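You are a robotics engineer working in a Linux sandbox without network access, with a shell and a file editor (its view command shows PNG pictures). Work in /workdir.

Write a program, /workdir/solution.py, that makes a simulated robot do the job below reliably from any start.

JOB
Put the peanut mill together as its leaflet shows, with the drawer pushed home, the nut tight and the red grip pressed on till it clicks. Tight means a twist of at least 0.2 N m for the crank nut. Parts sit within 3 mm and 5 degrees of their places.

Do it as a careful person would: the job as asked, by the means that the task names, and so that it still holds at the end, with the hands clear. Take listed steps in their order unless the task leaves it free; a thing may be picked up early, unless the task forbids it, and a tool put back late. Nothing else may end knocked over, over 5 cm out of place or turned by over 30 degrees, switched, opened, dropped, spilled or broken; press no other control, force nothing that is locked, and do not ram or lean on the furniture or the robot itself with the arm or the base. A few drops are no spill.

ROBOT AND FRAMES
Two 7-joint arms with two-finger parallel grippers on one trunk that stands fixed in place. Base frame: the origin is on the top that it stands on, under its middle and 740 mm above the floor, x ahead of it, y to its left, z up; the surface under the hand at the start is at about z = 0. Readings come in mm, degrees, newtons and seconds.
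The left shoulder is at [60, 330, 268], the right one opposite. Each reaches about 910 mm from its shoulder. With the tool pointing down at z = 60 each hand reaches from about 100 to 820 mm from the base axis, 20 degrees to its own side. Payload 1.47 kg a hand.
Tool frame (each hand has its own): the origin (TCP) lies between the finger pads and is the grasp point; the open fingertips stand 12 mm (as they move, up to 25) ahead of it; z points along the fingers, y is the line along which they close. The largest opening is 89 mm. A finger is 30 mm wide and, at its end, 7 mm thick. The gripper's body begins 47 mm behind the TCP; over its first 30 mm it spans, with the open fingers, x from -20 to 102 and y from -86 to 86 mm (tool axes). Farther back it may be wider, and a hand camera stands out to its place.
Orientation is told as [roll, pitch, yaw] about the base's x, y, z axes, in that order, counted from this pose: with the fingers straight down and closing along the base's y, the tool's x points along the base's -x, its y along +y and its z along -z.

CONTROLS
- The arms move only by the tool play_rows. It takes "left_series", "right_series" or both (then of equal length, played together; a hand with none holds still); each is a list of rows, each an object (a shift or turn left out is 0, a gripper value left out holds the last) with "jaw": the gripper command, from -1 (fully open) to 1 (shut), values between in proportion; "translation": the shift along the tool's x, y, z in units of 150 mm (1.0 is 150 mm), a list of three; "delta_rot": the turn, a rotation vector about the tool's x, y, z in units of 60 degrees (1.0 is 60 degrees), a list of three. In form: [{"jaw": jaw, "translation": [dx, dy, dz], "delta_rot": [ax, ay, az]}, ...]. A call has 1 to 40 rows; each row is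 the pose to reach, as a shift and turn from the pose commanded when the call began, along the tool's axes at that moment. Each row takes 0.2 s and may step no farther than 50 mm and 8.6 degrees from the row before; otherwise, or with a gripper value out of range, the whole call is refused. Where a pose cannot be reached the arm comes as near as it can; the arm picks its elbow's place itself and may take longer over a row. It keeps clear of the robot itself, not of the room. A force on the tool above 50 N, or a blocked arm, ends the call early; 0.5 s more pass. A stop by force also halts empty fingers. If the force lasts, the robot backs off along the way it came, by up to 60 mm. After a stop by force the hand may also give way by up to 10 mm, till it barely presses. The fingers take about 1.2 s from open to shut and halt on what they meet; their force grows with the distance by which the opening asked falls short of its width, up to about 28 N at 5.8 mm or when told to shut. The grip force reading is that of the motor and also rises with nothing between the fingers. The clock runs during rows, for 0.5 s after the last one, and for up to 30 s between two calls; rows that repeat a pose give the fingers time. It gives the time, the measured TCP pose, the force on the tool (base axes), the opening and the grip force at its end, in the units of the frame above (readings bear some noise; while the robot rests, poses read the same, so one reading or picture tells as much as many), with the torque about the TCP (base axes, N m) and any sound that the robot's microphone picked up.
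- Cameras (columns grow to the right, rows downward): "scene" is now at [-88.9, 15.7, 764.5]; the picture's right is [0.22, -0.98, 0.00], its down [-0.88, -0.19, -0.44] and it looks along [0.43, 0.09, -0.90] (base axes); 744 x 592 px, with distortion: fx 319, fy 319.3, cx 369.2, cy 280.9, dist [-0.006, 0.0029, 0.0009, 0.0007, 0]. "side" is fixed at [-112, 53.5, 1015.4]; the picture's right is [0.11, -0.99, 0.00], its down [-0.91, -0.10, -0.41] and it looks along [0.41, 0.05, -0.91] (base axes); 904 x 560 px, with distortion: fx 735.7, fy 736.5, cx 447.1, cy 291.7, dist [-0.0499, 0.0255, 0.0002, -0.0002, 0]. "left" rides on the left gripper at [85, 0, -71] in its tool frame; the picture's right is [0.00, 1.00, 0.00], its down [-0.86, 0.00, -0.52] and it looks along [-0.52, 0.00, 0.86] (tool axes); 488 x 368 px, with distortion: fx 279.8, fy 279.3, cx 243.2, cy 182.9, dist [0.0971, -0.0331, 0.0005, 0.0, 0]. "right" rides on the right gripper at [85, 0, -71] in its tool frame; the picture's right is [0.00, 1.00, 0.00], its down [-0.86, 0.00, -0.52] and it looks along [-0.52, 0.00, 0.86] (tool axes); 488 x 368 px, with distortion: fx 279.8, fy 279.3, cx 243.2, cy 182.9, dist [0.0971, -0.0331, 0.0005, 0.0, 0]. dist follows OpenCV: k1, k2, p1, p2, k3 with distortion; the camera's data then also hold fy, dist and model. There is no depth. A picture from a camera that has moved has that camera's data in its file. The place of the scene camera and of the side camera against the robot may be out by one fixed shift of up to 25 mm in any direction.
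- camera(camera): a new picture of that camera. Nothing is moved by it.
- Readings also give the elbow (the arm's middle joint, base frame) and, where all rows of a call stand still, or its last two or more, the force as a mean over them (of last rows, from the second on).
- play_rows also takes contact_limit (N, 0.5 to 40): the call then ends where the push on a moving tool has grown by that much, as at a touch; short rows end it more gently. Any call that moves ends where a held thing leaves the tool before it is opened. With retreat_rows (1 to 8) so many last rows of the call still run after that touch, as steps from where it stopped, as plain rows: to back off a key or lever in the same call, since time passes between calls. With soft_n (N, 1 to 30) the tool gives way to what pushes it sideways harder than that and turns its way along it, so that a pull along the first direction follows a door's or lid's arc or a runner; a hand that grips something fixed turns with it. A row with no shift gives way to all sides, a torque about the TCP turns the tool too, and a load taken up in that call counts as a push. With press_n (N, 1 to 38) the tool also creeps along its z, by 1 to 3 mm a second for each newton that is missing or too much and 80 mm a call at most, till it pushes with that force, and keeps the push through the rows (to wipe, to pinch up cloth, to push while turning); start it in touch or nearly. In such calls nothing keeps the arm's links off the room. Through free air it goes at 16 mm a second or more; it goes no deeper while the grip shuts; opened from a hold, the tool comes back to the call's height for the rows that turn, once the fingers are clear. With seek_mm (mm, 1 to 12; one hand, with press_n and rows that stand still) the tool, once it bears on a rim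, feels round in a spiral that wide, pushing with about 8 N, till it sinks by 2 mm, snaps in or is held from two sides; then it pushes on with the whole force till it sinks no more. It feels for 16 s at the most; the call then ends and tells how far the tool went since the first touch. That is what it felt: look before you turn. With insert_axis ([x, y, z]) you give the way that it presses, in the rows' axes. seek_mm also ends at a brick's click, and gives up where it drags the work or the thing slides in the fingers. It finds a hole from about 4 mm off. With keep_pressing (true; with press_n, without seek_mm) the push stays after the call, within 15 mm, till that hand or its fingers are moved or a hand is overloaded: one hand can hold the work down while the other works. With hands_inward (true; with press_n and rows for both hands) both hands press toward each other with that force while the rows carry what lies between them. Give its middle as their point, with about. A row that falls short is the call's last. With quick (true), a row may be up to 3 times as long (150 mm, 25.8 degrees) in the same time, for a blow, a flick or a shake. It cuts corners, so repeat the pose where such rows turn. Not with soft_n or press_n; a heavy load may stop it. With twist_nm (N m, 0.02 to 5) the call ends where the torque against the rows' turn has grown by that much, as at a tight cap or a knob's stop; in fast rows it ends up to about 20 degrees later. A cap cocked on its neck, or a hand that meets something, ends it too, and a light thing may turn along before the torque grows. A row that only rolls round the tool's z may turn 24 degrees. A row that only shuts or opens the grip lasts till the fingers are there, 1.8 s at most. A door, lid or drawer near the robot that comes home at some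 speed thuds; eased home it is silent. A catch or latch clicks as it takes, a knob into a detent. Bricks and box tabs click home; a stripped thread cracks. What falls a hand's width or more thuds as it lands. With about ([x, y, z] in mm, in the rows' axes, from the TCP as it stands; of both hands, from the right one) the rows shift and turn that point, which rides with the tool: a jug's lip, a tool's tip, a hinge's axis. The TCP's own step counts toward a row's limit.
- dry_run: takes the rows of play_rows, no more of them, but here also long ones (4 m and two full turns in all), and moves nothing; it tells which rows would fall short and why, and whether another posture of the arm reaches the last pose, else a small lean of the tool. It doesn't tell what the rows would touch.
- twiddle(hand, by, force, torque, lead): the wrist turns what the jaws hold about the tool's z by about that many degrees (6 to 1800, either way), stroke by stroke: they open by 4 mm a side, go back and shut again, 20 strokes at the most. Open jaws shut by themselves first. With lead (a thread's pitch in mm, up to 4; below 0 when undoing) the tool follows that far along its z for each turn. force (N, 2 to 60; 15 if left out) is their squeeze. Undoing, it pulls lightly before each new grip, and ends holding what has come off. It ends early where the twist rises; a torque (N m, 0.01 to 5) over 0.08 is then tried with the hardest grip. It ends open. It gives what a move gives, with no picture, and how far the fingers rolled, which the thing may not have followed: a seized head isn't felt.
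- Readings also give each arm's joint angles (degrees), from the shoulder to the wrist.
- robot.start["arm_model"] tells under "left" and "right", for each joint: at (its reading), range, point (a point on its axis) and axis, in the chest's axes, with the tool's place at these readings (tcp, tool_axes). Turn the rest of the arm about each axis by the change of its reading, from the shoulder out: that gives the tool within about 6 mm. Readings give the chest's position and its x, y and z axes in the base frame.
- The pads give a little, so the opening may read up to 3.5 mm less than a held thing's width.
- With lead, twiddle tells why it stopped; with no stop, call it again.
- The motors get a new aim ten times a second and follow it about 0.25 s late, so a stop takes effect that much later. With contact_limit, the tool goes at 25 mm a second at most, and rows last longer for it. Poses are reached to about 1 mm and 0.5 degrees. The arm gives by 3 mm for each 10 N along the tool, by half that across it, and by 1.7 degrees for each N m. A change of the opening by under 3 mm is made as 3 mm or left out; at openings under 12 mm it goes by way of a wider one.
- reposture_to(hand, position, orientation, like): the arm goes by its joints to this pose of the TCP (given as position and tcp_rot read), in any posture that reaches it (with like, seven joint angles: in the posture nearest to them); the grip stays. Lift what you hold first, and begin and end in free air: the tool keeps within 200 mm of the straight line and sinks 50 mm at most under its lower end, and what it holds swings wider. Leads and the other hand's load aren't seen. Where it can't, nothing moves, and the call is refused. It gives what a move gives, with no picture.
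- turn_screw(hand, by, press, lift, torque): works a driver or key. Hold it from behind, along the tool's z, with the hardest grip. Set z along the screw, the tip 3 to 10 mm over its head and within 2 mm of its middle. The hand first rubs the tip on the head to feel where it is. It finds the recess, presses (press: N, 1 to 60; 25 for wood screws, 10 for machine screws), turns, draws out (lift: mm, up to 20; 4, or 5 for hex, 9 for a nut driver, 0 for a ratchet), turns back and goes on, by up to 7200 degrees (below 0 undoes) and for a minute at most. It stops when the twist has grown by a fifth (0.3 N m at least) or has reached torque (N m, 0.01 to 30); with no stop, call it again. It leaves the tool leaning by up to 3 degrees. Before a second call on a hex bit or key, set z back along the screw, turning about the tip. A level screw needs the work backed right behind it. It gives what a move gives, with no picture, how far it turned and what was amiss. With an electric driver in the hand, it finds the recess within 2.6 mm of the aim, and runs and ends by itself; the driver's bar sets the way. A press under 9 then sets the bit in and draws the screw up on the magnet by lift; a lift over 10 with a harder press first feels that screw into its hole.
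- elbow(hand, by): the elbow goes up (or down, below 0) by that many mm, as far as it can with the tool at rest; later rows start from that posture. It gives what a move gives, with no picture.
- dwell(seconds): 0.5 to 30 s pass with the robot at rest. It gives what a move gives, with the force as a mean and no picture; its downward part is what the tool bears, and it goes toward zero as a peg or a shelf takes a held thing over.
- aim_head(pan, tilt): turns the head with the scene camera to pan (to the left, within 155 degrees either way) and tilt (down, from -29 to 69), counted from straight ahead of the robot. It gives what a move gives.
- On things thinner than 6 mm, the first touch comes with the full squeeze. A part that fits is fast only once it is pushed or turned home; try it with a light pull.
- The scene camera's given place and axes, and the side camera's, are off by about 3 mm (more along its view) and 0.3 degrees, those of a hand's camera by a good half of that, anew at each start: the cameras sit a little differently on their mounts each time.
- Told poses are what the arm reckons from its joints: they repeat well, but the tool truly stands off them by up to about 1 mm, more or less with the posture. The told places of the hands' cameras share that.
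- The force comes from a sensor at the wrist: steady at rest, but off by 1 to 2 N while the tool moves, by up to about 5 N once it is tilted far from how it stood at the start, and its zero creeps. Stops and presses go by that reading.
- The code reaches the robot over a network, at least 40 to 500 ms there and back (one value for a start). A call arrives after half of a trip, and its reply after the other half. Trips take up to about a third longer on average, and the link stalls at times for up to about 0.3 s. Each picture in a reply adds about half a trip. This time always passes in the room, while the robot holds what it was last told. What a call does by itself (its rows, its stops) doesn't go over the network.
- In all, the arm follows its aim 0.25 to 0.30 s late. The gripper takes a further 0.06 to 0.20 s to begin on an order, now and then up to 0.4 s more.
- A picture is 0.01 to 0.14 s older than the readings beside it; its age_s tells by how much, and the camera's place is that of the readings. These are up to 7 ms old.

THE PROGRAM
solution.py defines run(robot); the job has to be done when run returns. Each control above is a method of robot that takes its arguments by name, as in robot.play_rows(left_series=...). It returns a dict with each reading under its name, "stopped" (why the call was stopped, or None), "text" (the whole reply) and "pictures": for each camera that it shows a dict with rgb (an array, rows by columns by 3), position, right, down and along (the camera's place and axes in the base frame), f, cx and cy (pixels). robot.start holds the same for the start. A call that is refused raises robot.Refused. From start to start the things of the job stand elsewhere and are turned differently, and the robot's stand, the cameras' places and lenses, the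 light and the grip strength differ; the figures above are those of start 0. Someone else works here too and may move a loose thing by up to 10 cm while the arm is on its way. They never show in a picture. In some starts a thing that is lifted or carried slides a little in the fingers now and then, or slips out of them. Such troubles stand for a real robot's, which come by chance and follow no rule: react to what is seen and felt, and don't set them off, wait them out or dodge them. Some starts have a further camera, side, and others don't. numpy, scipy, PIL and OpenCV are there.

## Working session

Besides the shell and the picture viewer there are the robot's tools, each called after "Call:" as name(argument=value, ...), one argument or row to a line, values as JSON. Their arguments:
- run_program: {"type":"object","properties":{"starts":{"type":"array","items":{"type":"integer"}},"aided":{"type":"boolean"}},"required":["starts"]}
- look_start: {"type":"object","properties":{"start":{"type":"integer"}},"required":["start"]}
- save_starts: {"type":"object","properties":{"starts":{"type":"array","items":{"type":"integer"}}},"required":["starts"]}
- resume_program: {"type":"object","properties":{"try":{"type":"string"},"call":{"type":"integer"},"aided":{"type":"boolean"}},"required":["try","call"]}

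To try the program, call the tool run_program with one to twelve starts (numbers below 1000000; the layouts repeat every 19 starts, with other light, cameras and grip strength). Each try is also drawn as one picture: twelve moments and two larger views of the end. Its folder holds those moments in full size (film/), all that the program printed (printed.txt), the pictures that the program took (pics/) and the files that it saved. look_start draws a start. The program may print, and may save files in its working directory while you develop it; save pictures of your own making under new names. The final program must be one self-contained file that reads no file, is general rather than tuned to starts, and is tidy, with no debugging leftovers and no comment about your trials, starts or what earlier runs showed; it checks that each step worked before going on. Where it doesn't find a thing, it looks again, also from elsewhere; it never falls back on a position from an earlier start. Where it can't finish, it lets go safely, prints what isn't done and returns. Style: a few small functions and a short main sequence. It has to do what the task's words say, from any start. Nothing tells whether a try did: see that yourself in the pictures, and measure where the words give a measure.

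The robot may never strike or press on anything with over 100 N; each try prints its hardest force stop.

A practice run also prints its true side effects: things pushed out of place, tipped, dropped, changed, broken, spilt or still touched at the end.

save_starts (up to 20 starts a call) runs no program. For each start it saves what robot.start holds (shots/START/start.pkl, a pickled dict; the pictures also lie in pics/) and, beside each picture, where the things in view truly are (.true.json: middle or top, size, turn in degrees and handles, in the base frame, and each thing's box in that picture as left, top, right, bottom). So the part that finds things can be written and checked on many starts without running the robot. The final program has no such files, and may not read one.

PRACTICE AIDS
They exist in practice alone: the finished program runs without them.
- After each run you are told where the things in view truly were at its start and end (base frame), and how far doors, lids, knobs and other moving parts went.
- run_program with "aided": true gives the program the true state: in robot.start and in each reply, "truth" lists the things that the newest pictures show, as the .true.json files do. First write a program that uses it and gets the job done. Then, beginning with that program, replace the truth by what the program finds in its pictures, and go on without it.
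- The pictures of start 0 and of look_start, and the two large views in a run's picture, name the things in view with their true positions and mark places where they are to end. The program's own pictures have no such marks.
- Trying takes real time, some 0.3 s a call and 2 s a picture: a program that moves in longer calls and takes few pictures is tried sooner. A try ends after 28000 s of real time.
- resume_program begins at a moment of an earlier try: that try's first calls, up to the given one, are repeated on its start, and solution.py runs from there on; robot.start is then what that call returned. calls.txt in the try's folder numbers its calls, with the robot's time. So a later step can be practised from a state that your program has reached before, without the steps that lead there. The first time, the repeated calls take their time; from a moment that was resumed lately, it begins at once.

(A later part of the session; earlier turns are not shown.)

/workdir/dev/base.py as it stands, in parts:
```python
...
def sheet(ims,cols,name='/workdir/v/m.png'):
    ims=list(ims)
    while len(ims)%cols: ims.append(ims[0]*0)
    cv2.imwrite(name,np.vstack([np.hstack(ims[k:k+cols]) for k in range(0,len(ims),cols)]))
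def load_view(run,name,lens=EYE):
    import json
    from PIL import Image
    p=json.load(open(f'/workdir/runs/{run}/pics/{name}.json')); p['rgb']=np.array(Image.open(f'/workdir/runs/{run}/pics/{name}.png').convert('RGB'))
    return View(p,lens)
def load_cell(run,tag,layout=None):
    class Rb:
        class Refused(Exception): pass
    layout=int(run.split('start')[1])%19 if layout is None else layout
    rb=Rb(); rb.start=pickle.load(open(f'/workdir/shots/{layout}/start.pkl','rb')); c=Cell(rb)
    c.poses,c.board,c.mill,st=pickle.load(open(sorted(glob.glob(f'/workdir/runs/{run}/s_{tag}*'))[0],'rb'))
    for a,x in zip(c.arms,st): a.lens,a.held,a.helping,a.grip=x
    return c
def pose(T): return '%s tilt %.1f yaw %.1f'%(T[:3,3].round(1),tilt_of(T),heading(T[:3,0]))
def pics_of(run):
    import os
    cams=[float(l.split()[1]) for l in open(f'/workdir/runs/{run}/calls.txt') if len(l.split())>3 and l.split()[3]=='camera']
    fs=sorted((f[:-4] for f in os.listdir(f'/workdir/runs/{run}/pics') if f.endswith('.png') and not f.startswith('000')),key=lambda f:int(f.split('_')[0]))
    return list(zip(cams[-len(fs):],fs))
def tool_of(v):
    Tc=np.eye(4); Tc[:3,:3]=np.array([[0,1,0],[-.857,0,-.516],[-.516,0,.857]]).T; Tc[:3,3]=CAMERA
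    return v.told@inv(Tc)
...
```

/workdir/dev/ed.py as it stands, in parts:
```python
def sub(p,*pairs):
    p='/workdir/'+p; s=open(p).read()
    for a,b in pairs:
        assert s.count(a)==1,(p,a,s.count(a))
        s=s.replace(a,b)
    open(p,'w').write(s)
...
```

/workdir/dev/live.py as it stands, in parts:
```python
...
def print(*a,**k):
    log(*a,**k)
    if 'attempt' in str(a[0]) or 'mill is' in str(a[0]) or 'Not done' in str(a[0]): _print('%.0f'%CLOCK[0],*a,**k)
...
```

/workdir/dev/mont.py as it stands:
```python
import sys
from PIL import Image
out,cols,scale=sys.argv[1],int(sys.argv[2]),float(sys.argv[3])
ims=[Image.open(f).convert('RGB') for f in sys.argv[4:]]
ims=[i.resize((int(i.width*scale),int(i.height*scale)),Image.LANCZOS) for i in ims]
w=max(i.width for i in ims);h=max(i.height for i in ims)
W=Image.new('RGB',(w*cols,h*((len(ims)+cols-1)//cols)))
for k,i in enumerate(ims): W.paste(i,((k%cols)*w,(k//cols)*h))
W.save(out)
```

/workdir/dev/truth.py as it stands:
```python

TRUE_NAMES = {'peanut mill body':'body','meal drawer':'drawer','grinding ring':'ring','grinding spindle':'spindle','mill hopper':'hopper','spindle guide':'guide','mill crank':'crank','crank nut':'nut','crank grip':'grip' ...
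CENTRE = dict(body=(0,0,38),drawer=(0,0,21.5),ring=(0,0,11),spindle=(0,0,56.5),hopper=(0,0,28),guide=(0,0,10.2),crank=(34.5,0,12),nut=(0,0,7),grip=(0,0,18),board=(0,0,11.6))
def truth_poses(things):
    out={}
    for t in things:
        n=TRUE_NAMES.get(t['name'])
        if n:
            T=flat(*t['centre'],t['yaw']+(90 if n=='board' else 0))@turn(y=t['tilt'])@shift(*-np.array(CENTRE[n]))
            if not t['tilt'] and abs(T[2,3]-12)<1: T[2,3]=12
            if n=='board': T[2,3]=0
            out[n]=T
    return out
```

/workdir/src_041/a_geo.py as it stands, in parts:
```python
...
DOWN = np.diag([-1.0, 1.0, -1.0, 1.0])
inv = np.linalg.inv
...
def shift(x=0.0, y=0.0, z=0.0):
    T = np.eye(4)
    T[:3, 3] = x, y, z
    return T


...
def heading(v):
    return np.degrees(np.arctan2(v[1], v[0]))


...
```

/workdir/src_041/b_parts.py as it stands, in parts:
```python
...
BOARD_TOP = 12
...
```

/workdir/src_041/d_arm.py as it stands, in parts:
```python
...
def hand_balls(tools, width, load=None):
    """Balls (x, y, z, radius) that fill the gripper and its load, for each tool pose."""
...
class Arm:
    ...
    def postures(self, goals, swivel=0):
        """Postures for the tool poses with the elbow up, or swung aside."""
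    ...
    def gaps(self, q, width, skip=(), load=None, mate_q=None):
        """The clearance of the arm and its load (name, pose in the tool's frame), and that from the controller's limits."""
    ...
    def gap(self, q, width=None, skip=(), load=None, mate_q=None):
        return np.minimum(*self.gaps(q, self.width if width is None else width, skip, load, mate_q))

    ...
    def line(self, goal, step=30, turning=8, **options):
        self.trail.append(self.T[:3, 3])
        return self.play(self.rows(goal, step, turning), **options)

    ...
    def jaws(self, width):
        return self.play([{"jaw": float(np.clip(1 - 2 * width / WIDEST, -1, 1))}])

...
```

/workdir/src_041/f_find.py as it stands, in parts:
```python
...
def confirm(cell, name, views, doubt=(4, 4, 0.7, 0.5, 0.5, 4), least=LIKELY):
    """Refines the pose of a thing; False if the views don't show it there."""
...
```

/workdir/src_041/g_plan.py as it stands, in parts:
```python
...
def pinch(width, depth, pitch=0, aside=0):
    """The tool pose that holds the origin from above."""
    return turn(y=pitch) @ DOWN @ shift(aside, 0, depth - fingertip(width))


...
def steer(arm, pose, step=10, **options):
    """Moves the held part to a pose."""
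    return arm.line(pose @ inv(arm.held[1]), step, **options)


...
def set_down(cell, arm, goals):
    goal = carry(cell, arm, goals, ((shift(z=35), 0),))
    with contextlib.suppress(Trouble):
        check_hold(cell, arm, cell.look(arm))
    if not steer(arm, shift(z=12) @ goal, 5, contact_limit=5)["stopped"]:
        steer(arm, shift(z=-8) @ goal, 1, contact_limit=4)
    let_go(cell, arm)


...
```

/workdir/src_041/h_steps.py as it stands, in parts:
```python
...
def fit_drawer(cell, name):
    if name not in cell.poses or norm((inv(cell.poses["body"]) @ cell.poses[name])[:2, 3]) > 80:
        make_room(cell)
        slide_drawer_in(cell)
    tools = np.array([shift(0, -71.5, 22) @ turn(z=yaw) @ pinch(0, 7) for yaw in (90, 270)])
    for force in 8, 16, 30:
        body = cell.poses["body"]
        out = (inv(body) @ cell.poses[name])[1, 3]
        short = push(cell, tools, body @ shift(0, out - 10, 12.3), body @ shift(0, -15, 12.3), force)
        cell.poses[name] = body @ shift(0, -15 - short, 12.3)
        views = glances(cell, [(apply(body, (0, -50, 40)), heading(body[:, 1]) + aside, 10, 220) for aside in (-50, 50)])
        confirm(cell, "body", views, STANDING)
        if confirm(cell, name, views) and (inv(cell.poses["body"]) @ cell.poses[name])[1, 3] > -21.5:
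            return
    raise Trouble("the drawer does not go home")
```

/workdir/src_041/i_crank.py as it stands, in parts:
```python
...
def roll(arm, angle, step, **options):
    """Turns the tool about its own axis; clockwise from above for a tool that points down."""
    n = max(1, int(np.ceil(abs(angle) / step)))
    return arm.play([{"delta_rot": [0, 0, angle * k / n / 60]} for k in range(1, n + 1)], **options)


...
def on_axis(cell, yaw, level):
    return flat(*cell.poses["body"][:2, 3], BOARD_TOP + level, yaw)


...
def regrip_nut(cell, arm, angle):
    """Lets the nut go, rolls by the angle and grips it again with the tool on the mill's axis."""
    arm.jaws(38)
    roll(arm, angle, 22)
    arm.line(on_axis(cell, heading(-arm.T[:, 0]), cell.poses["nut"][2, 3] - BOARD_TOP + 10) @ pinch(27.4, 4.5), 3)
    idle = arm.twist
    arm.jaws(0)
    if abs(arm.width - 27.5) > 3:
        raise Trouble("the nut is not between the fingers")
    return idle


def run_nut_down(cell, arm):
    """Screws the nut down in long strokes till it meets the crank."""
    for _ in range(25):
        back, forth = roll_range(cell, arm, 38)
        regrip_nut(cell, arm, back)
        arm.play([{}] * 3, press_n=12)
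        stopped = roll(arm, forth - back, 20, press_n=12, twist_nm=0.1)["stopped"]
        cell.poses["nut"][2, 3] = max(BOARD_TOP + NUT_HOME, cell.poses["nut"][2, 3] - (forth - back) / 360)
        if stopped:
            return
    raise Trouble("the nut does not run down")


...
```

View /workdir/runs/041_start76/film.png

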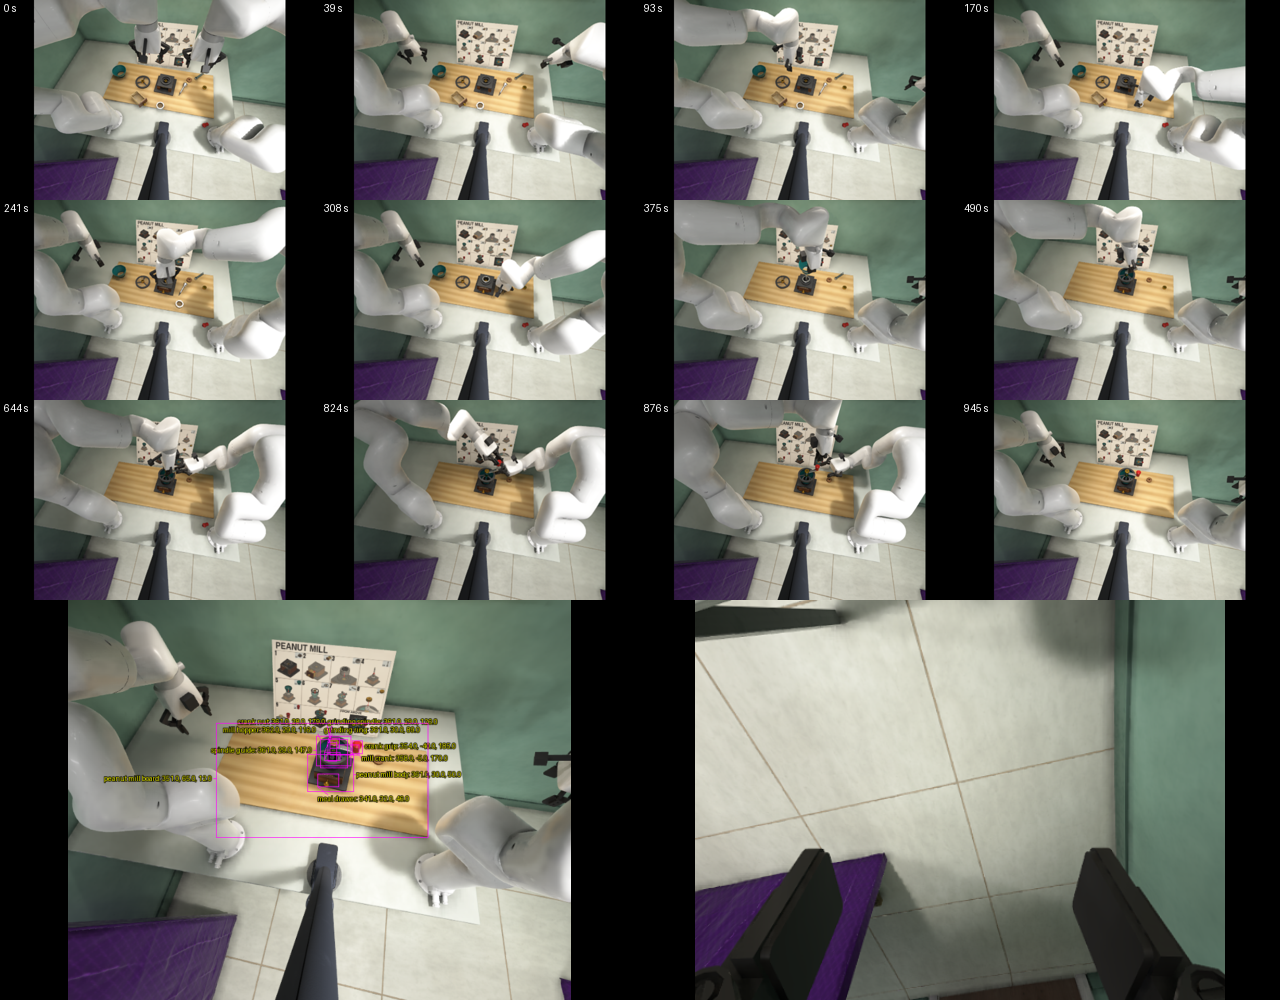

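```bash
cd /workdir; awk '$1>=500 && $1<=705' runs/041_start78/log.txt | cut -c1-170; ls runs/041_start78 | head -40
```

```text
502   hold nut 0.46  [0.4 0.2 0.3] [-0.  0.  0.]
502   confirm crank 0.43 [ 0.  -0.1  0.3]
507   touch nut h 164.6 miss [ 0.4 -0.4  4.6] F [-0.5 -0.3  0.5]
507   sunk h 164.6 [-0.5 -0.3  0.5]
512   confirm nut 0.53 [-0.1 -0.2  0. ]
520   roll -170 {} z 207.0 F [-0.2  0.2 -0.2] M [-0.04, -0.04, -0.02] q7 159 
529   roll 320 {'press_n': 12, 'twist_nm': 0.1} z 202.0 F [-1.8  0.8 11.3] M [-0.04, -0.08, 0.01] q7 -160 
534   roll -320 {} z 194.0 F [-0.3  0.1 -0.1] M [-0.02, -0.06, -0.01] q7 160 
542   roll 320 {'press_n': 12, 'twist_nm': 0.1} z 201.6 F [-1.1  0.7  9.7] M [-0.03, -0.07, 0.01] q7 -160 
547   roll -320 {} z 194.1 F [-0.6  0.2  0. ] M [-0.04, -0.11, -0.01] q7 160 
555   roll 320 {'press_n': 12, 'twist_nm': 0.1} z 202.6 F [-1.5  1.  12.1] M [0.01, -0.07, 0.02] q7 -159 
560   roll -320 {} z 194.8 F [-0.6 -0.3 -0.6] M [0.01, -0.11, -0.02] q7 160 
569   roll 320 {'press_n': 12, 'twist_nm': 0.1} z 200.3 F [-0.9  0.4 11.3] M [-0.04, -0.07, 0.0] q7 -159 
574   roll -320 {} z 191.7 F [-0.4 -0.2 -0.7] M [0.01, -0.07, -0.01] q7 160 
583   roll 320 {'press_n': 12, 'twist_nm': 0.1} z 200.5 F [-1.3  1.2 10.5] M [0.03, -0.09, 0.0] q7 -159 
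588   roll -320 {} z 193.1 F [-0.7 -0.2 -0.5] M [0.01, -0.12, 0.0] q7 161 
597   roll 320 {'press_n': 12, 'twist_nm': 0.1} z 197.0 F [-1.9  0.8 11.8] M [-0.03, -0.07, 0.01] q7 -158 
603   roll -320 {} z 193.7 F [-5.4 -4.4  5.6] M [-0.21, 0.12, -0.09] q7 160 
604   line left miss 5.1 [-2.1 -2.   1.6] []
606 nut, attempt 1: the nut is not between the fingers
624   confirm body 0.49 [ 0.5 -0.4 -0. ]
626   confirm nut 0.52 [ 0.7  0.2 -0.1]
626 team (300, 'right')
634 crank yaw -27.7 share 0.31 48
639 crank yaw -27.4 share 0.28 48
644   confirm body 0.57 [-0.2  0.2 -0. ]
653   roll 33 {'twist_nm': 0.1} z 186.9 F [-0.8 -0.3 -0.3] M [0.0, -0.02, -0.01] q7 -11 
659 crank yaw -60.8 share 0.45 3
666   confirm crank 0.42 [ 1.6  1.2 -0.5]
687   roll -170 {} z 201.6 F [-0.5 -0.2 -0.7] M [0.01, -0.09, 0.0] q7 159 
694   roll 320 {'press_n': 12, 'twist_nm': 0.1} z 199.7 F [-1.5  0.1 -0.5] M [0.06, -0.05, -0.06] q7 -86 STOP
697   roll -98 {} z 199.5 F [ 0.   0.1 -0.4] M [-0.03, -0.02, 0.01] q7 12 
701   roll 8 {} z 202.7 F [ 1.5  0.4 -0.8] M [0.05, -0.16, 0.17] q7 4 
702   roll 8 {} z 202.8 F [ 1.7  2.3 -0.4] M [0.01, -0.11, 0.33] q7 -4 
calls.txt
film
film.png
log.txt
o000_body_154.jpg
o001_spindle_401.jpg
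pics
printed.txt
s_body_91.8.pkl
s_crank_463.0.pkl
s_crank_877.2.pkl
s_drawer_202.8.pkl
s_grip_796.1.pkl
s_guide_417.1.pkl
s_hopper_376.0.pkl
s_nut_712.1.pkl
s_ring_286.1.pkl
s_spindle_329.5.pkl
s_trouble_606.4.pkl
s_trouble_877.2.pkl
solution.py
```

```bash
cd /workdir; awk '$2+0>=596 && $2+0<=635' runs/041_start78/calls.txt | cut -c1-260; echo; awk '$2+0>=744 && $2+0<=762' runs/041_start76/calls.txt | cut -c1-260; echo; for d in runs/03[69]* runs/041*; do echo $d $(grep "roll 8 {}" $d/log.txt | sed 's/.*M \[.*, \(.*\)\] q7.*/\1/' | tr '\n' ' '); done
```

```text
352 597.0 s play_rows
353 598.6 s play_rows
354 602.8 s play_rows
355 604.2 s play_rows
356 606.4 s play_rows
357 607.6 s play_rows
358 608.6 s play_rows
359 610.4 s play_rows
360 611.6 s play_rows
361 613.4 s play_rows
362 615.2 s play_rows
363 617.0 s play_rows
364 618.8 s play_rows
365 622.1 s reposture_to
366 624.0 s reposture_to
367 624.1 s camera
368 626.4 s reposture_to
369 626.5 s camera
370 628.6 s reposture_to
371 628.7 s camera
372 633.8 s reposture_to
373 633.8 s camera

400 744.1 s play_rows
401 746.4 s play_rows
402 747.6 s play_rows
403 748.6 s play_rows
404 748.8 s camera
405 751.6 s reposture_to
406 752.7 s reposture_to
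407 752.9 s camera
408 755.0 s play_rows
409 756.1 s play_rows
410 758.3 s play_rows
411 760.4 s reposture_to
412 760.6 s camera

runs/036_start38 0.11 0.1 0.23 0.33
runs/036_start40
runs/036_start42 0.02 0.25 0.34
runs/036_start44 0.29 0.24 0.11 0.2 0.33
runs/036_start51
runs/036_start55
runs/039_start60 0.3
runs/039_start62 0.3 0.31 0.19 0.05 0.29 0.27 0.12 0.17 0.17 0.23 0.25 0.27 0.15 0.19 0.3 0.33
runs/039_start64 0.3 0.23 0.08 0.2 0.37
runs/039_start65
runs/039_start67
runs/039_start68 0.26 0.37
runs/039_start69 0.16 0.13 0.32
runs/039_start70 0.25 0.33
runs/039_start71 0.19 0.29 0.27 0.16 0.03 0.31
runs/039_start72
runs/039_start73 0.09 0.19 0.28 0.3 0.22 0.07 0.13 0.15 0.19 0.21 0.27 0.27 0.14 0.3 0.33
runs/039_start75
runs/041_start76 0.29 0.38
runs/041_start77 0.09 0.13 0.15 0.19 0.22 0.25 0.05 0.17 0.28
runs/041_start78 0.17 0.33
runs/041_start80 0.29 0.35
```

```bash
cd /workdir; for d in runs/039_start6[0248] runs/039_start7[013] runs/041*; do echo $d $(grep -E "roll -?[23][0-9][0-9] " $d/log.txt | sed 's/.*roll \(-\?\).* z \([0-9.]*\) F \[.* \([-0-9.]\+\) *\] M.*/\1\2(\3)/' | tr '\n' ' '); done
```

```text
runs/039_start60 -204.9(0.1) 203.1(11.4) -197.0(-0.1) 204.0(11.3) -198.3(0.) 202.8(10.6) -196.1(-0.2) 202.7(10.7) -196.3(0.) 201.4(9.7) -196.0(-0.3) 200.3(11.2) -194.6(-0.3) 197.5(0.1)
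runs/039_start62 -204.6(0.5) 205.3(11.8) -198.2(0.5) 204.5(11.6) -197.3(0.4) 203.8(11.7) -197.2(0.4) 202.1(11.2) -195.3(0.7) 201.8(11.2) -195.4(0.5) 199.4(11.9) -193.4(0.4) 200.5(0.7)
runs/039_start64 -204.9(-0.2) 204.8(10.3) -197.6(-0.3) 204.5(10.5) -197.5(-0.2) 202.5(10.4) -194.6(-0.4) 203.5(10.4) -195.9(-0.5) 200.8(12.4) -193.0(-0.3) 200.9(11.7) -193.2(-0.4) 199.1(-0.5)
runs/039_start68 -203.6(-0.3) 205.1(10.) -197.8(-0.4) 203.5(11.4) -196.4(-0.3) 203.5(10.4) -196.5(0.) 202.1(10.5) -194.4(-0.3) 201.1(11.2) -194.2(-0.4) 199.8(12.1) -192.7(0.2) 197.6(-0.1)
runs/039_start70 -204.6(0.7) 205.4(13.3) -198.3(0.8) 204.5(12.4) -198.7(0.9) 204.3(11.8) -199.0(0.7) 202.2(11.9) -196.4(0.9) 202.9(9.9) -197.3(1.1) 200.7(9.8) -195.5(0.7) 201.4(0.8)
runs/039_start71 -205.2(0.1) 205.2(10.2) -197.7(-0.2) 204.1(10.3) -197.3(0.2) 202.6(10.8) -195.6(0.1) 202.6(12.5) -195.8(0.3) 201.2(10.9) -193.8(0.1) 200.3(10.8) -193.3(0.7) 197.9(0.2)
runs/039_start73 -203.9(-0.6) 205.5(11.3) -198.3(-0.8) 203.7(11.9) -196.6(-0.6) 203.7(11.7) -196.4(-0.6) 200.9(11.4) -193.8(-0.5) 201.0(10.7) -193.4(-0.8) 199.2(9.4) -192.5(-0.6) 198.9(-0.5)
runs/041_start76 204.8(10.6) -196.9(-0.2) 202.7(9.5) -195.9(-0.2) 203.3(12.2) -195.5(-0.2) 201.1(10.9) -193.8(-0.1) 200.6(11.3) -192.9(0.) 198.5(11.9) -191.0(0.1) 199.2(-0.1)
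runs/041_start77 204.1(11.2) -197.0(0.6) 204.0(13.1) -196.4(0.5) 203.2(11.5) -196.3(0.4) 202.7(10.9) -195.8(0.4) 200.2(10.9) -193.7(0.2) 198.1(10.4) -190.3(0.1) 197.8(0.4)
runs/041_start78 202.0(11.3) -194.0(-0.1) 201.6(9.7) -194.1(0.) 202.6(12.1) -194.8(-0.6) 200.3(11.3) -191.7(-0.7) 200.5(10.5) -193.1(-0.5) 197.0(11.8) -193.7(5.6) 199.7(-0.5)
runs/041_start80 203.2(11.6) -195.5(-0.2) 203.6(11.2) -196.2(-0.2) 202.7(10.9) -194.9(-0.2) 202.7(12.5) -194.5(-0.3) 201.2(11.) -193.8(-0.1) 200.3(11.4) -192.8(-0.3) 197.6(-0.3)
```

```bash
cd /workdir; ls runs/041_start76/pics | wc -l; ls runs/041_start76/film; grep -n camera runs/041_start76/calls.txt | awk '$2+0>=735 && $2+0<=762'; grep -c camera runs/041_start76/calls.txt; sed -n 20,45p dev/base.py; awk '$1>=725 && $1<=762' runs/041_start76/log.txt | cut -c1-200; ls runs/041_start76/pics | tail -70 | head -40
```

```text
234
00_0s.png
01_39s.png
02_93s.png
03_170s.png
04_241s.png
05_308s.png
06_375s.png
07_490s.png
08_644s.png
09_824s.png
10_876s.png
11_945s.png
395:395 736.7 s camera
404:404 748.8 s camera
407:407 752.9 s camera
412:412 760.6 s camera
113
    p=json.load(open(f'/workdir/runs/{run}/pics/{name}.json')); p['rgb']=np.array(Image.open(f'/workdir/runs/{run}/pics/{name}.png').convert('RGB'))
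    return View(p,lens)
def load_cell(run,tag,layout=None):
    class Rb:
        class Refused(Exception): pass
    layout=int(run.split('start')[1])%19 if layout is None else layout
    rb=Rb(); rb.start=pickle.load(open(f'/workdir/shots/{layout}/start.pkl','rb')); c=Cell(rb)
    c.poses,c.board,c.mill,st=pickle.load(open(sorted(glob.glob(f'/workdir/runs/{run}/s_{tag}*'))[0],'rb'))
    for a,x in zip(c.arms,st): a.lens,a.held,a.helping,a.grip=x
    return c
def pose(T): return '%s tilt %.1f yaw %.1f'%(T[:3,3].round(1),tilt_of(T),heading(T[:3,0]))
def pics_of(run):
    import os
    cams=[float(l.split()[1]) for l in open(f'/workdir/runs/{run}/calls.txt') if len(l.split())>3 and l.split()[3]=='camera']
    fs=sorted((f[:-4] for f in os.listdir(f'/workdir/runs/{run}/pics') if f.endswith('.png') and not f.startswith('000')),key=lambda f:int(f.split('_')[0]))
    return list(zip(cams[-len(fs):],fs))
def tool_of(v):
    Tc=np.eye(4); Tc[:3,:3]=np.array([[0,1,0],[-.857,0,-.516],[-.516,0,.857]]).T; Tc[:3,3]=CAMERA
    return v.told@inv(Tc)
def first_holds(name,pattern='039_*'):
    out=[]
    for d in sorted(glob.glob('/workdir/runs/'+pattern)):
        run=d.split('/')[-1]; P=pics_of(run); c=load_cell(run,'body'); cur=None
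        for l in open(d+'/log.txt'):
            w=l.split()
            if len(w)>4 and w[1]=='clasp': cur=w if w[2]==name else None
727 clasp grip left tilt 60/90 [ 128.02 -269.4    10.5 ] tilt 81.9 yaw 117.2
736   confirm grip 0.34 [ 0.7  0.2 -0.5]
746  width 36.1 36
748   line left miss 11.1 [-0.9  0.4 -0.3] ["row 2 (row 2: the arm would meet the robot's body; short by 4.0 mm and 0.0 degrees)"]
749   line left miss 29.6 [-1.1  0.6 -0.2] ["row 1 (row 1: the arm would meet the robot's body; short by 8.0 mm and 0.0 degrees)"]
749   hold grip 0.38 slid 0.41 [-0.7 -0.4 -0.4] [1. 0. 1.]
749 set_down grip
753   hold grip 0.37 slid 0.39 [0.3 0.3 0.4] [1. 0. 0.]
755   touch grip h 42.8 miss [ 1.4 -1.9 20.3] F [-0.8  0.2  1.4]
760   confirm grip 0.04 [1.6 2.6 0. ]
760 look_round grip
332_right.json
332_right.png
339_left.json
339_left.png
340_right.json
340_right.png
343_left.json
343_left.png
344_right.json
344_right.png
352_left.json
352_left.png
411_left.json
411_left.png
412_right.json
412_right.png
416_scene.json
416_scene.png
420_left.json
420_left.png
422_left.json
422_left.png
427_right.json
427_right.png
433_left.json
433_left.png
443_left.json
443_left.png
446_left.json
446_left.png
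451_left.json
451_left.png
453_left.json
453_left.png
455_left.json
455_left.png
460_right.json
460_right.png
468_left.json
468_left.png
```

```bash
cd /workdir/dev; cat > /tmp/a.py <<'E'
import sys; sys.path.insert(0,'/workdir/dev')
from base import *
run='041_start76'; P=[p for p in pics_of(run) if 735<p[0]<775]; print(P)
c=load_cell(run,'nut'); a=c.arms[0]
ims=[]
for t,f in P[:4]:
    v=load_view(run,f); T=tool_of(v); print(t,f,pose(T@DOWN),T[:3,2].round(2),T[:3,0].round(2)); ims.append(v.rgb[:,:,::-1])
    if 752<t<753:
        for dz in 0,-3,-20,-35:
            G=shift(z=dz)@T; b=hand_balls(G[None],36); print(dz,'hand gap',c.gap(b,('grip',)))
            for sw in 0,50,-50:
                q,ok=a.postures(G[None],sw); print('  ',sw,ok,q.round(),a.gaps(q,36,('grip',)))
sheet(ims,2)
E
python /tmp/a.py
```

```text
[(736.7, '433_left'), (748.8, '443_left'), (752.9, '446_left'), (760.6, '451_left'), (762.7, '453_left'), (767.1, '455_left')]
736.7 433_left [ 181.7 -228.2   59.6] tilt 60.2 yaw 40.6 [-0.8  -0.33 -0.5 ] [-0.39 -0.34  0.86]
748.8 443_left [ 133.7 -248.    32.4] tilt 60.1 yaw 42.2 [-0.79 -0.36 -0.5 ] [-0.38 -0.35  0.86]
752.9 446_left [ 299.8 -139.3   80. ] tilt 58.7 yaw 44.1 [-0.79 -0.34 -0.52] [-0.39 -0.38  0.84]
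0 hand gap [8.]
   0 [ True] [[  42.   41.    1.   95.   51.   82. -129.]] (array([8.]), array([193.11]))
   50 [ True] [[   4.   55.   50.   99.   17.   65. -109.]] (array([8.]), array([193.11]))
   -50 [ True] [[  76.   52.  -46.   93.   77.  105. -138.]] (array([5.76]), array([193.11]))
-3 hand gap [8.27]
   0 [ True] [[  42.   42.    1.   95.   51.   82. -130.]] (array([8.27]), array([193.8]))
   50 [ True] [[   4.   55.   50.   98.   16.   65. -109.]] (array([8.27]), array([193.8]))
   -50 [ True] [[  76.   53.  -46.   93.   77.  105. -139.]] (array([6.46]), array([193.8]))
-20 hand gap [10.86]
   0 [ True] [[  42.   44.    1.   95.   52.   81. -131.]] (array([10.85]), array([198.15]))
   50 [ True] [[   4.   58.   50.   98.   15.   64. -109.]] (array([10.85]), array([198.15]))
   -50 [ True] [[  76.   55.  -46.   93.   78.  104. -140.]] (array([8.35]), array([198.15]))
-35 hand gap [5.18]
   0 [ True] [[  42.   45.    1.   94.   52.   80. -132.]] (array([5.17]), array([200.01]))
   50 [ True] [[   4.   60.   50.   98.   13.   63. -109.]] (array([3.07]), array([200.01]))
   -50 [ True] [[  76.   57.  -46.   92.   79.  104. -141.]] (array([5.17]), array([200.01]))
760.6 451_left [ 288.  -144.8  217.9] tilt 18.1 yaw 19.9 [-0.29 -0.11 -0.95] [-0.89 -0.32  0.31]
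```

View /workdir/v/m.png

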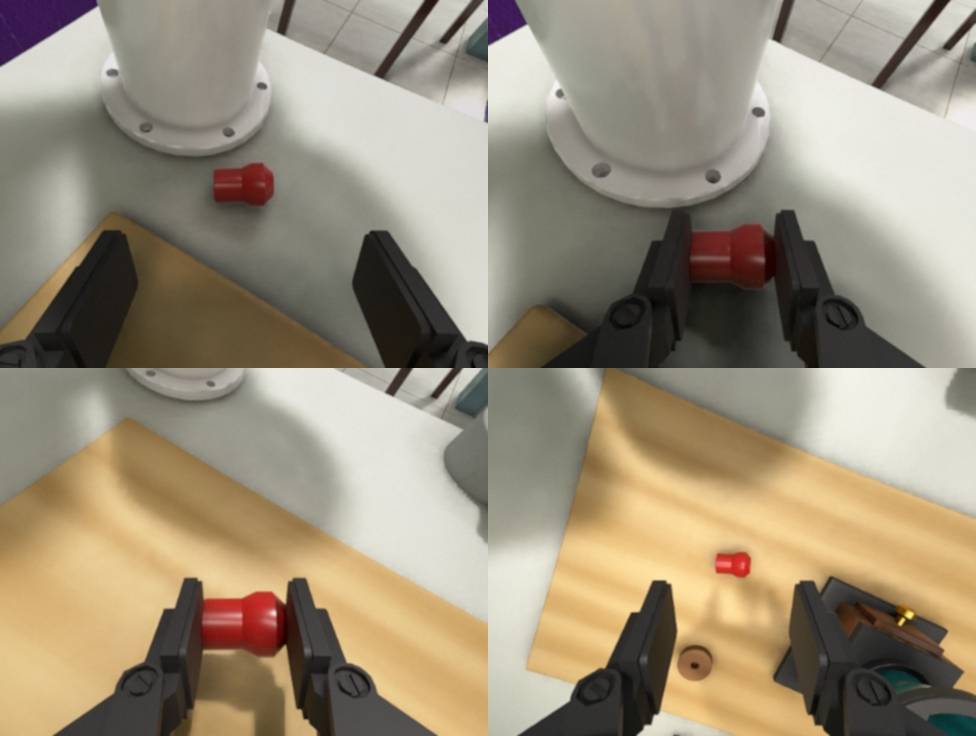

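```bash
cd /workdir; awk '$1>=838 && $1<=935' runs/041_start77/log.txt | cut -c1-170; echo; awk '$1>=715 && $1<=800' runs/041_start78/log.txt | cut -c1-170; echo;  awk '$1>=880 && $1<=950' runs/041_start80/log.txt | cut -c1-170; ls runs/041_start77/*.jpg
```

```text
839   confirm body 0.52 [ 0.5  0.3 -0. ]
839 team (290, 'right')
841 crank yaw -63.8 share 0.56 3
841 team (-64, 'right')
843   confirm grip 0.52 [-0.8  0.8 -0.1]
843 clasp grip left tilt 0/0 [455.41 -63.88  12.  ] tilt 0.0 yaw 30.1
845   confirm grip 0.53 [ 0.5 -0.3  0.1]
854  width 28.1 27.8
857   hold grip 0.55  [-0.6 -0.1 -0.4] [ 0. -1.  0.]
865   confirm crank 0.40 [ 0.9  0.1 -0.5]
873   hold grip 0.42  [ 0.3 -0.8  1.2] [1. 2. 0.]
873   confirm crank 0.33 [-1.5  3.   0.5]
876   hold grip 0.37 slid 0.40 [ 0.3  0.5 -0.2] [-1. -1.  0.]
876   confirm crank 0.39 [ 0.3 -0.1  0.5]
884   touch grip h 156.1 miss [ 0.8 -0.1  4.6] F [-0.4 -0.8  1.8]
884   sunk h 156.1 [-0.4 -0.8  1.8]
889   confirm grip 0.37 [ 0.4 -1.3  1. ]
897   line left miss 2.6 [-0.1  0.   1.2] stopped
899   line right miss 1.4 [-10.4   4.3   5.3] stopped
909 HEARD snap
924 DONE grip True real 1699
930   confirm body 0.41 [ 0.1 -0.1 -0. ]
932 crank yaw -63.2 share 0.61 3
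933   confirm body 0.44 [ 0.2  0.  -0. ]

716   confirm body 0.47 [-0.5 -0.  -0. ]
716 team (300, 'right')
718 crank yaw -60.9 share 0.62 3
718 team (-61, 'right')
720   confirm grip 0.38 [-1.7 -1.6 -0.1]
720 clasp grip left tilt 7/75 [217.63  25.01  22.53] tilt 82.0 yaw -47.8
723   confirm grip 0.48 [ 0.2  0.6 -0. ]
731  width 27.6 27.8
734   hold grip 0.60  [-0.2  0.5 -0.3] [-0. -0. -1.]
742   confirm crank 0.43 [ 1.   0.4 -0.1]
751   hold grip 0.51  [-0.5 -0.3  1.2] [0. 1. 0.]
751   confirm crank 0.39 [-1.5  2.8  0.1]
753   hold grip 0.45  [-0.1 -0.2 -0. ] [ 0. -0.  1.]
753   confirm crank 0.40 [ 0.1 -0.2  0.2]
760   touch grip h 156.0 miss [ 0.4 -1.   4.5] F [-0.7 -2.3  0.9]
760   sunk h 156.0 [-0.7 -2.3  0.9]
765   confirm grip 0.49 [-0.6 -0.7  0.6]
776   line left miss 2.4 [ 0.1 -0.2  0.7] stopped
778   line right miss 1.4 [4.  0.4 1.2] stopped
784 HEARD snap
796 DONE grip True real 1561

891   confirm crank 0.45 [0.4 0.5 0. ]
901   hold grip 0.38 slid 0.39 [-0.3 -0.4  1.2] [0. 1. 1.]
901   confirm crank 0.33 [-1.3  1.7  0.3]
904   hold grip 0.39 slid 0.39 [ 0.4 -0.5  0. ] [0. 0. 1.]
904   confirm crank 0.35 [-0.9  1.3  0.2]
912   touch grip h 157.1 miss [ 0.1 -1.   5.6] F [ 3.5 -1.9  1. ]
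914   sunk h 156.7 [ 4.  -3.3  2.2]
919   confirm grip 0.49 [-0.8 -1.2 -0. ]
931   line left miss 3.1 [ 1.1 -0.2  0.4] stopped
942 HEARD snap
runs/041_start77/o000_drawer_233.jpg
runs/041_start77/o001_body_290.jpg
runs/041_start77/o002_body_292.jpg
runs/041_start77/o003_drawer_336.jpg
runs/041_start77/o004_drawer_336.jpg
```

```bash
cd /workdir; python dev/mont.py v/m.png 2 0.6 runs/041_start77/o00[1-4]*.jpg
```

```text
(no output)
```

View /workdir/v/m.png

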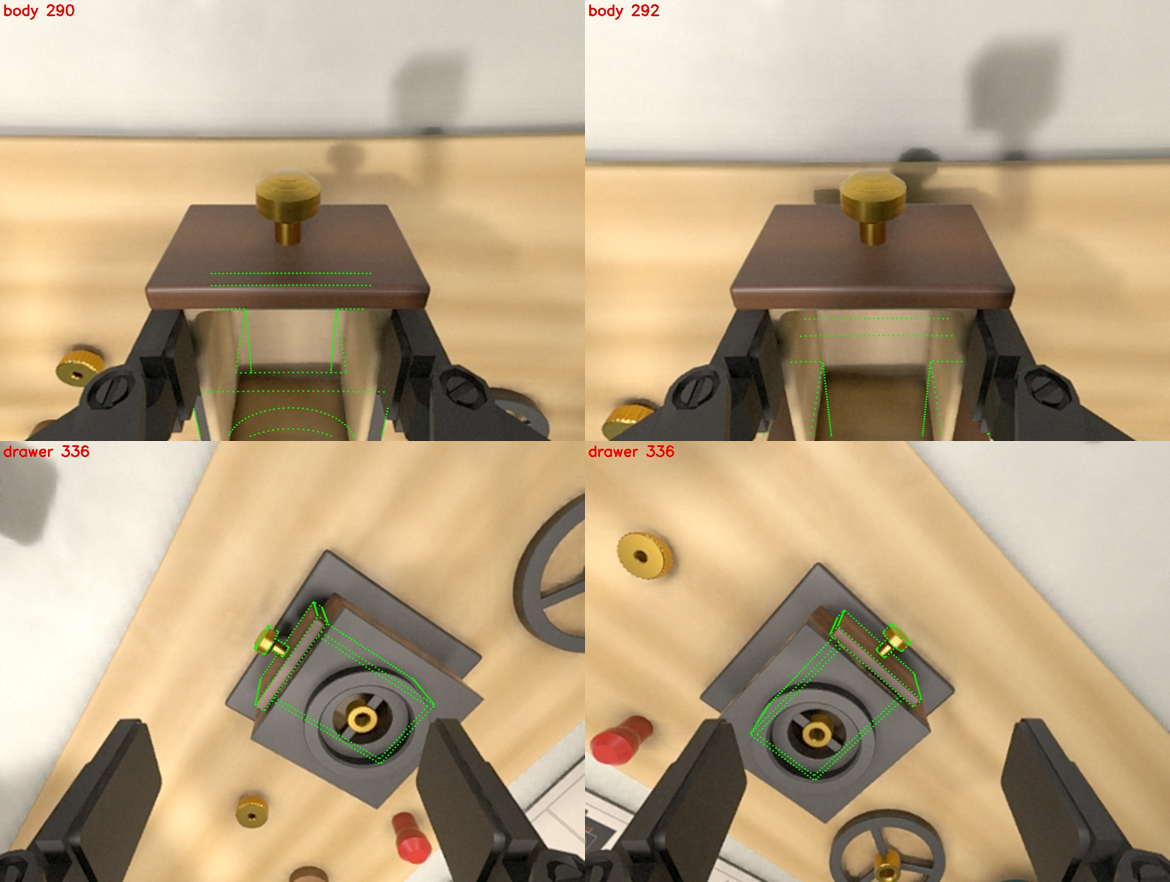

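```bash
cd /workdir/dev; export OMP_NUM_THREADS=1; python - <<'E'
from ed import sub
sub('src/i_crank.py',
('''    arm.jaws(38)
    roll(arm, angle, 22)
    arm.line(on_axis(cell, heading(-arm.T[:, 0]), cell.poses["nut"][2, 3] - BOARD_TOP + 10) @ pinch(27.4, 4.5), 3)
''','''    def centre():
        arm.line(on_axis(cell, heading(-arm.T[:, 0]), cell.poses["nut"][2, 3] - BOARD_TOP + 10) @ pinch(27.4, 4.5), 3)

    arm.jaws(38)
    centre()
    roll(arm, angle, 22)
    centre()
'''),
('''        cell.poses["nut"][2, 3] = max(''','''        arm.line(shift(z=0.4 * max(0, arm.force[2])) @ arm.T)
        cell.poses["nut"][2, 3] = max('''))
sub('src/g_plan.py',
('''    if not steer(arm, shift(z=12) @ goal, 5, contact_limit=5)["stopped"]:
        steer(arm, shift(z=-8) @ goal, 1, contact_limit=4)
''','''    steer(arm, shift(z=12) @ goal, 5, contact_limit=5)
    steer(arm, shift(z=-8) @ goal, 1, contact_limit=4)
'''))
sub('src/h_steps.py',
('''        if confirm(cell, name, views) and (inv(cell.poses["body"]) @ cell.poses[name])[1, 3] > -21.5:
            return
''','''        met = confirm(cell, name, views) or short > 2
        if met and (inv(cell.poses["body"]) @ cell.poses[name])[1, 3] > -21.5:
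            return
'''))
E
timeout 300 python mock.py 3; cd ..; dev/live.sh
```

```text
3 dra:r0/0 rin:l0/0 spi:l0/0 hop:l0/0 gui:l0/0 team60l cra:l0/0 team60l nut:r0/0 team60l team60l gri:r30/30 23 [2588. 1580.   19.]
```

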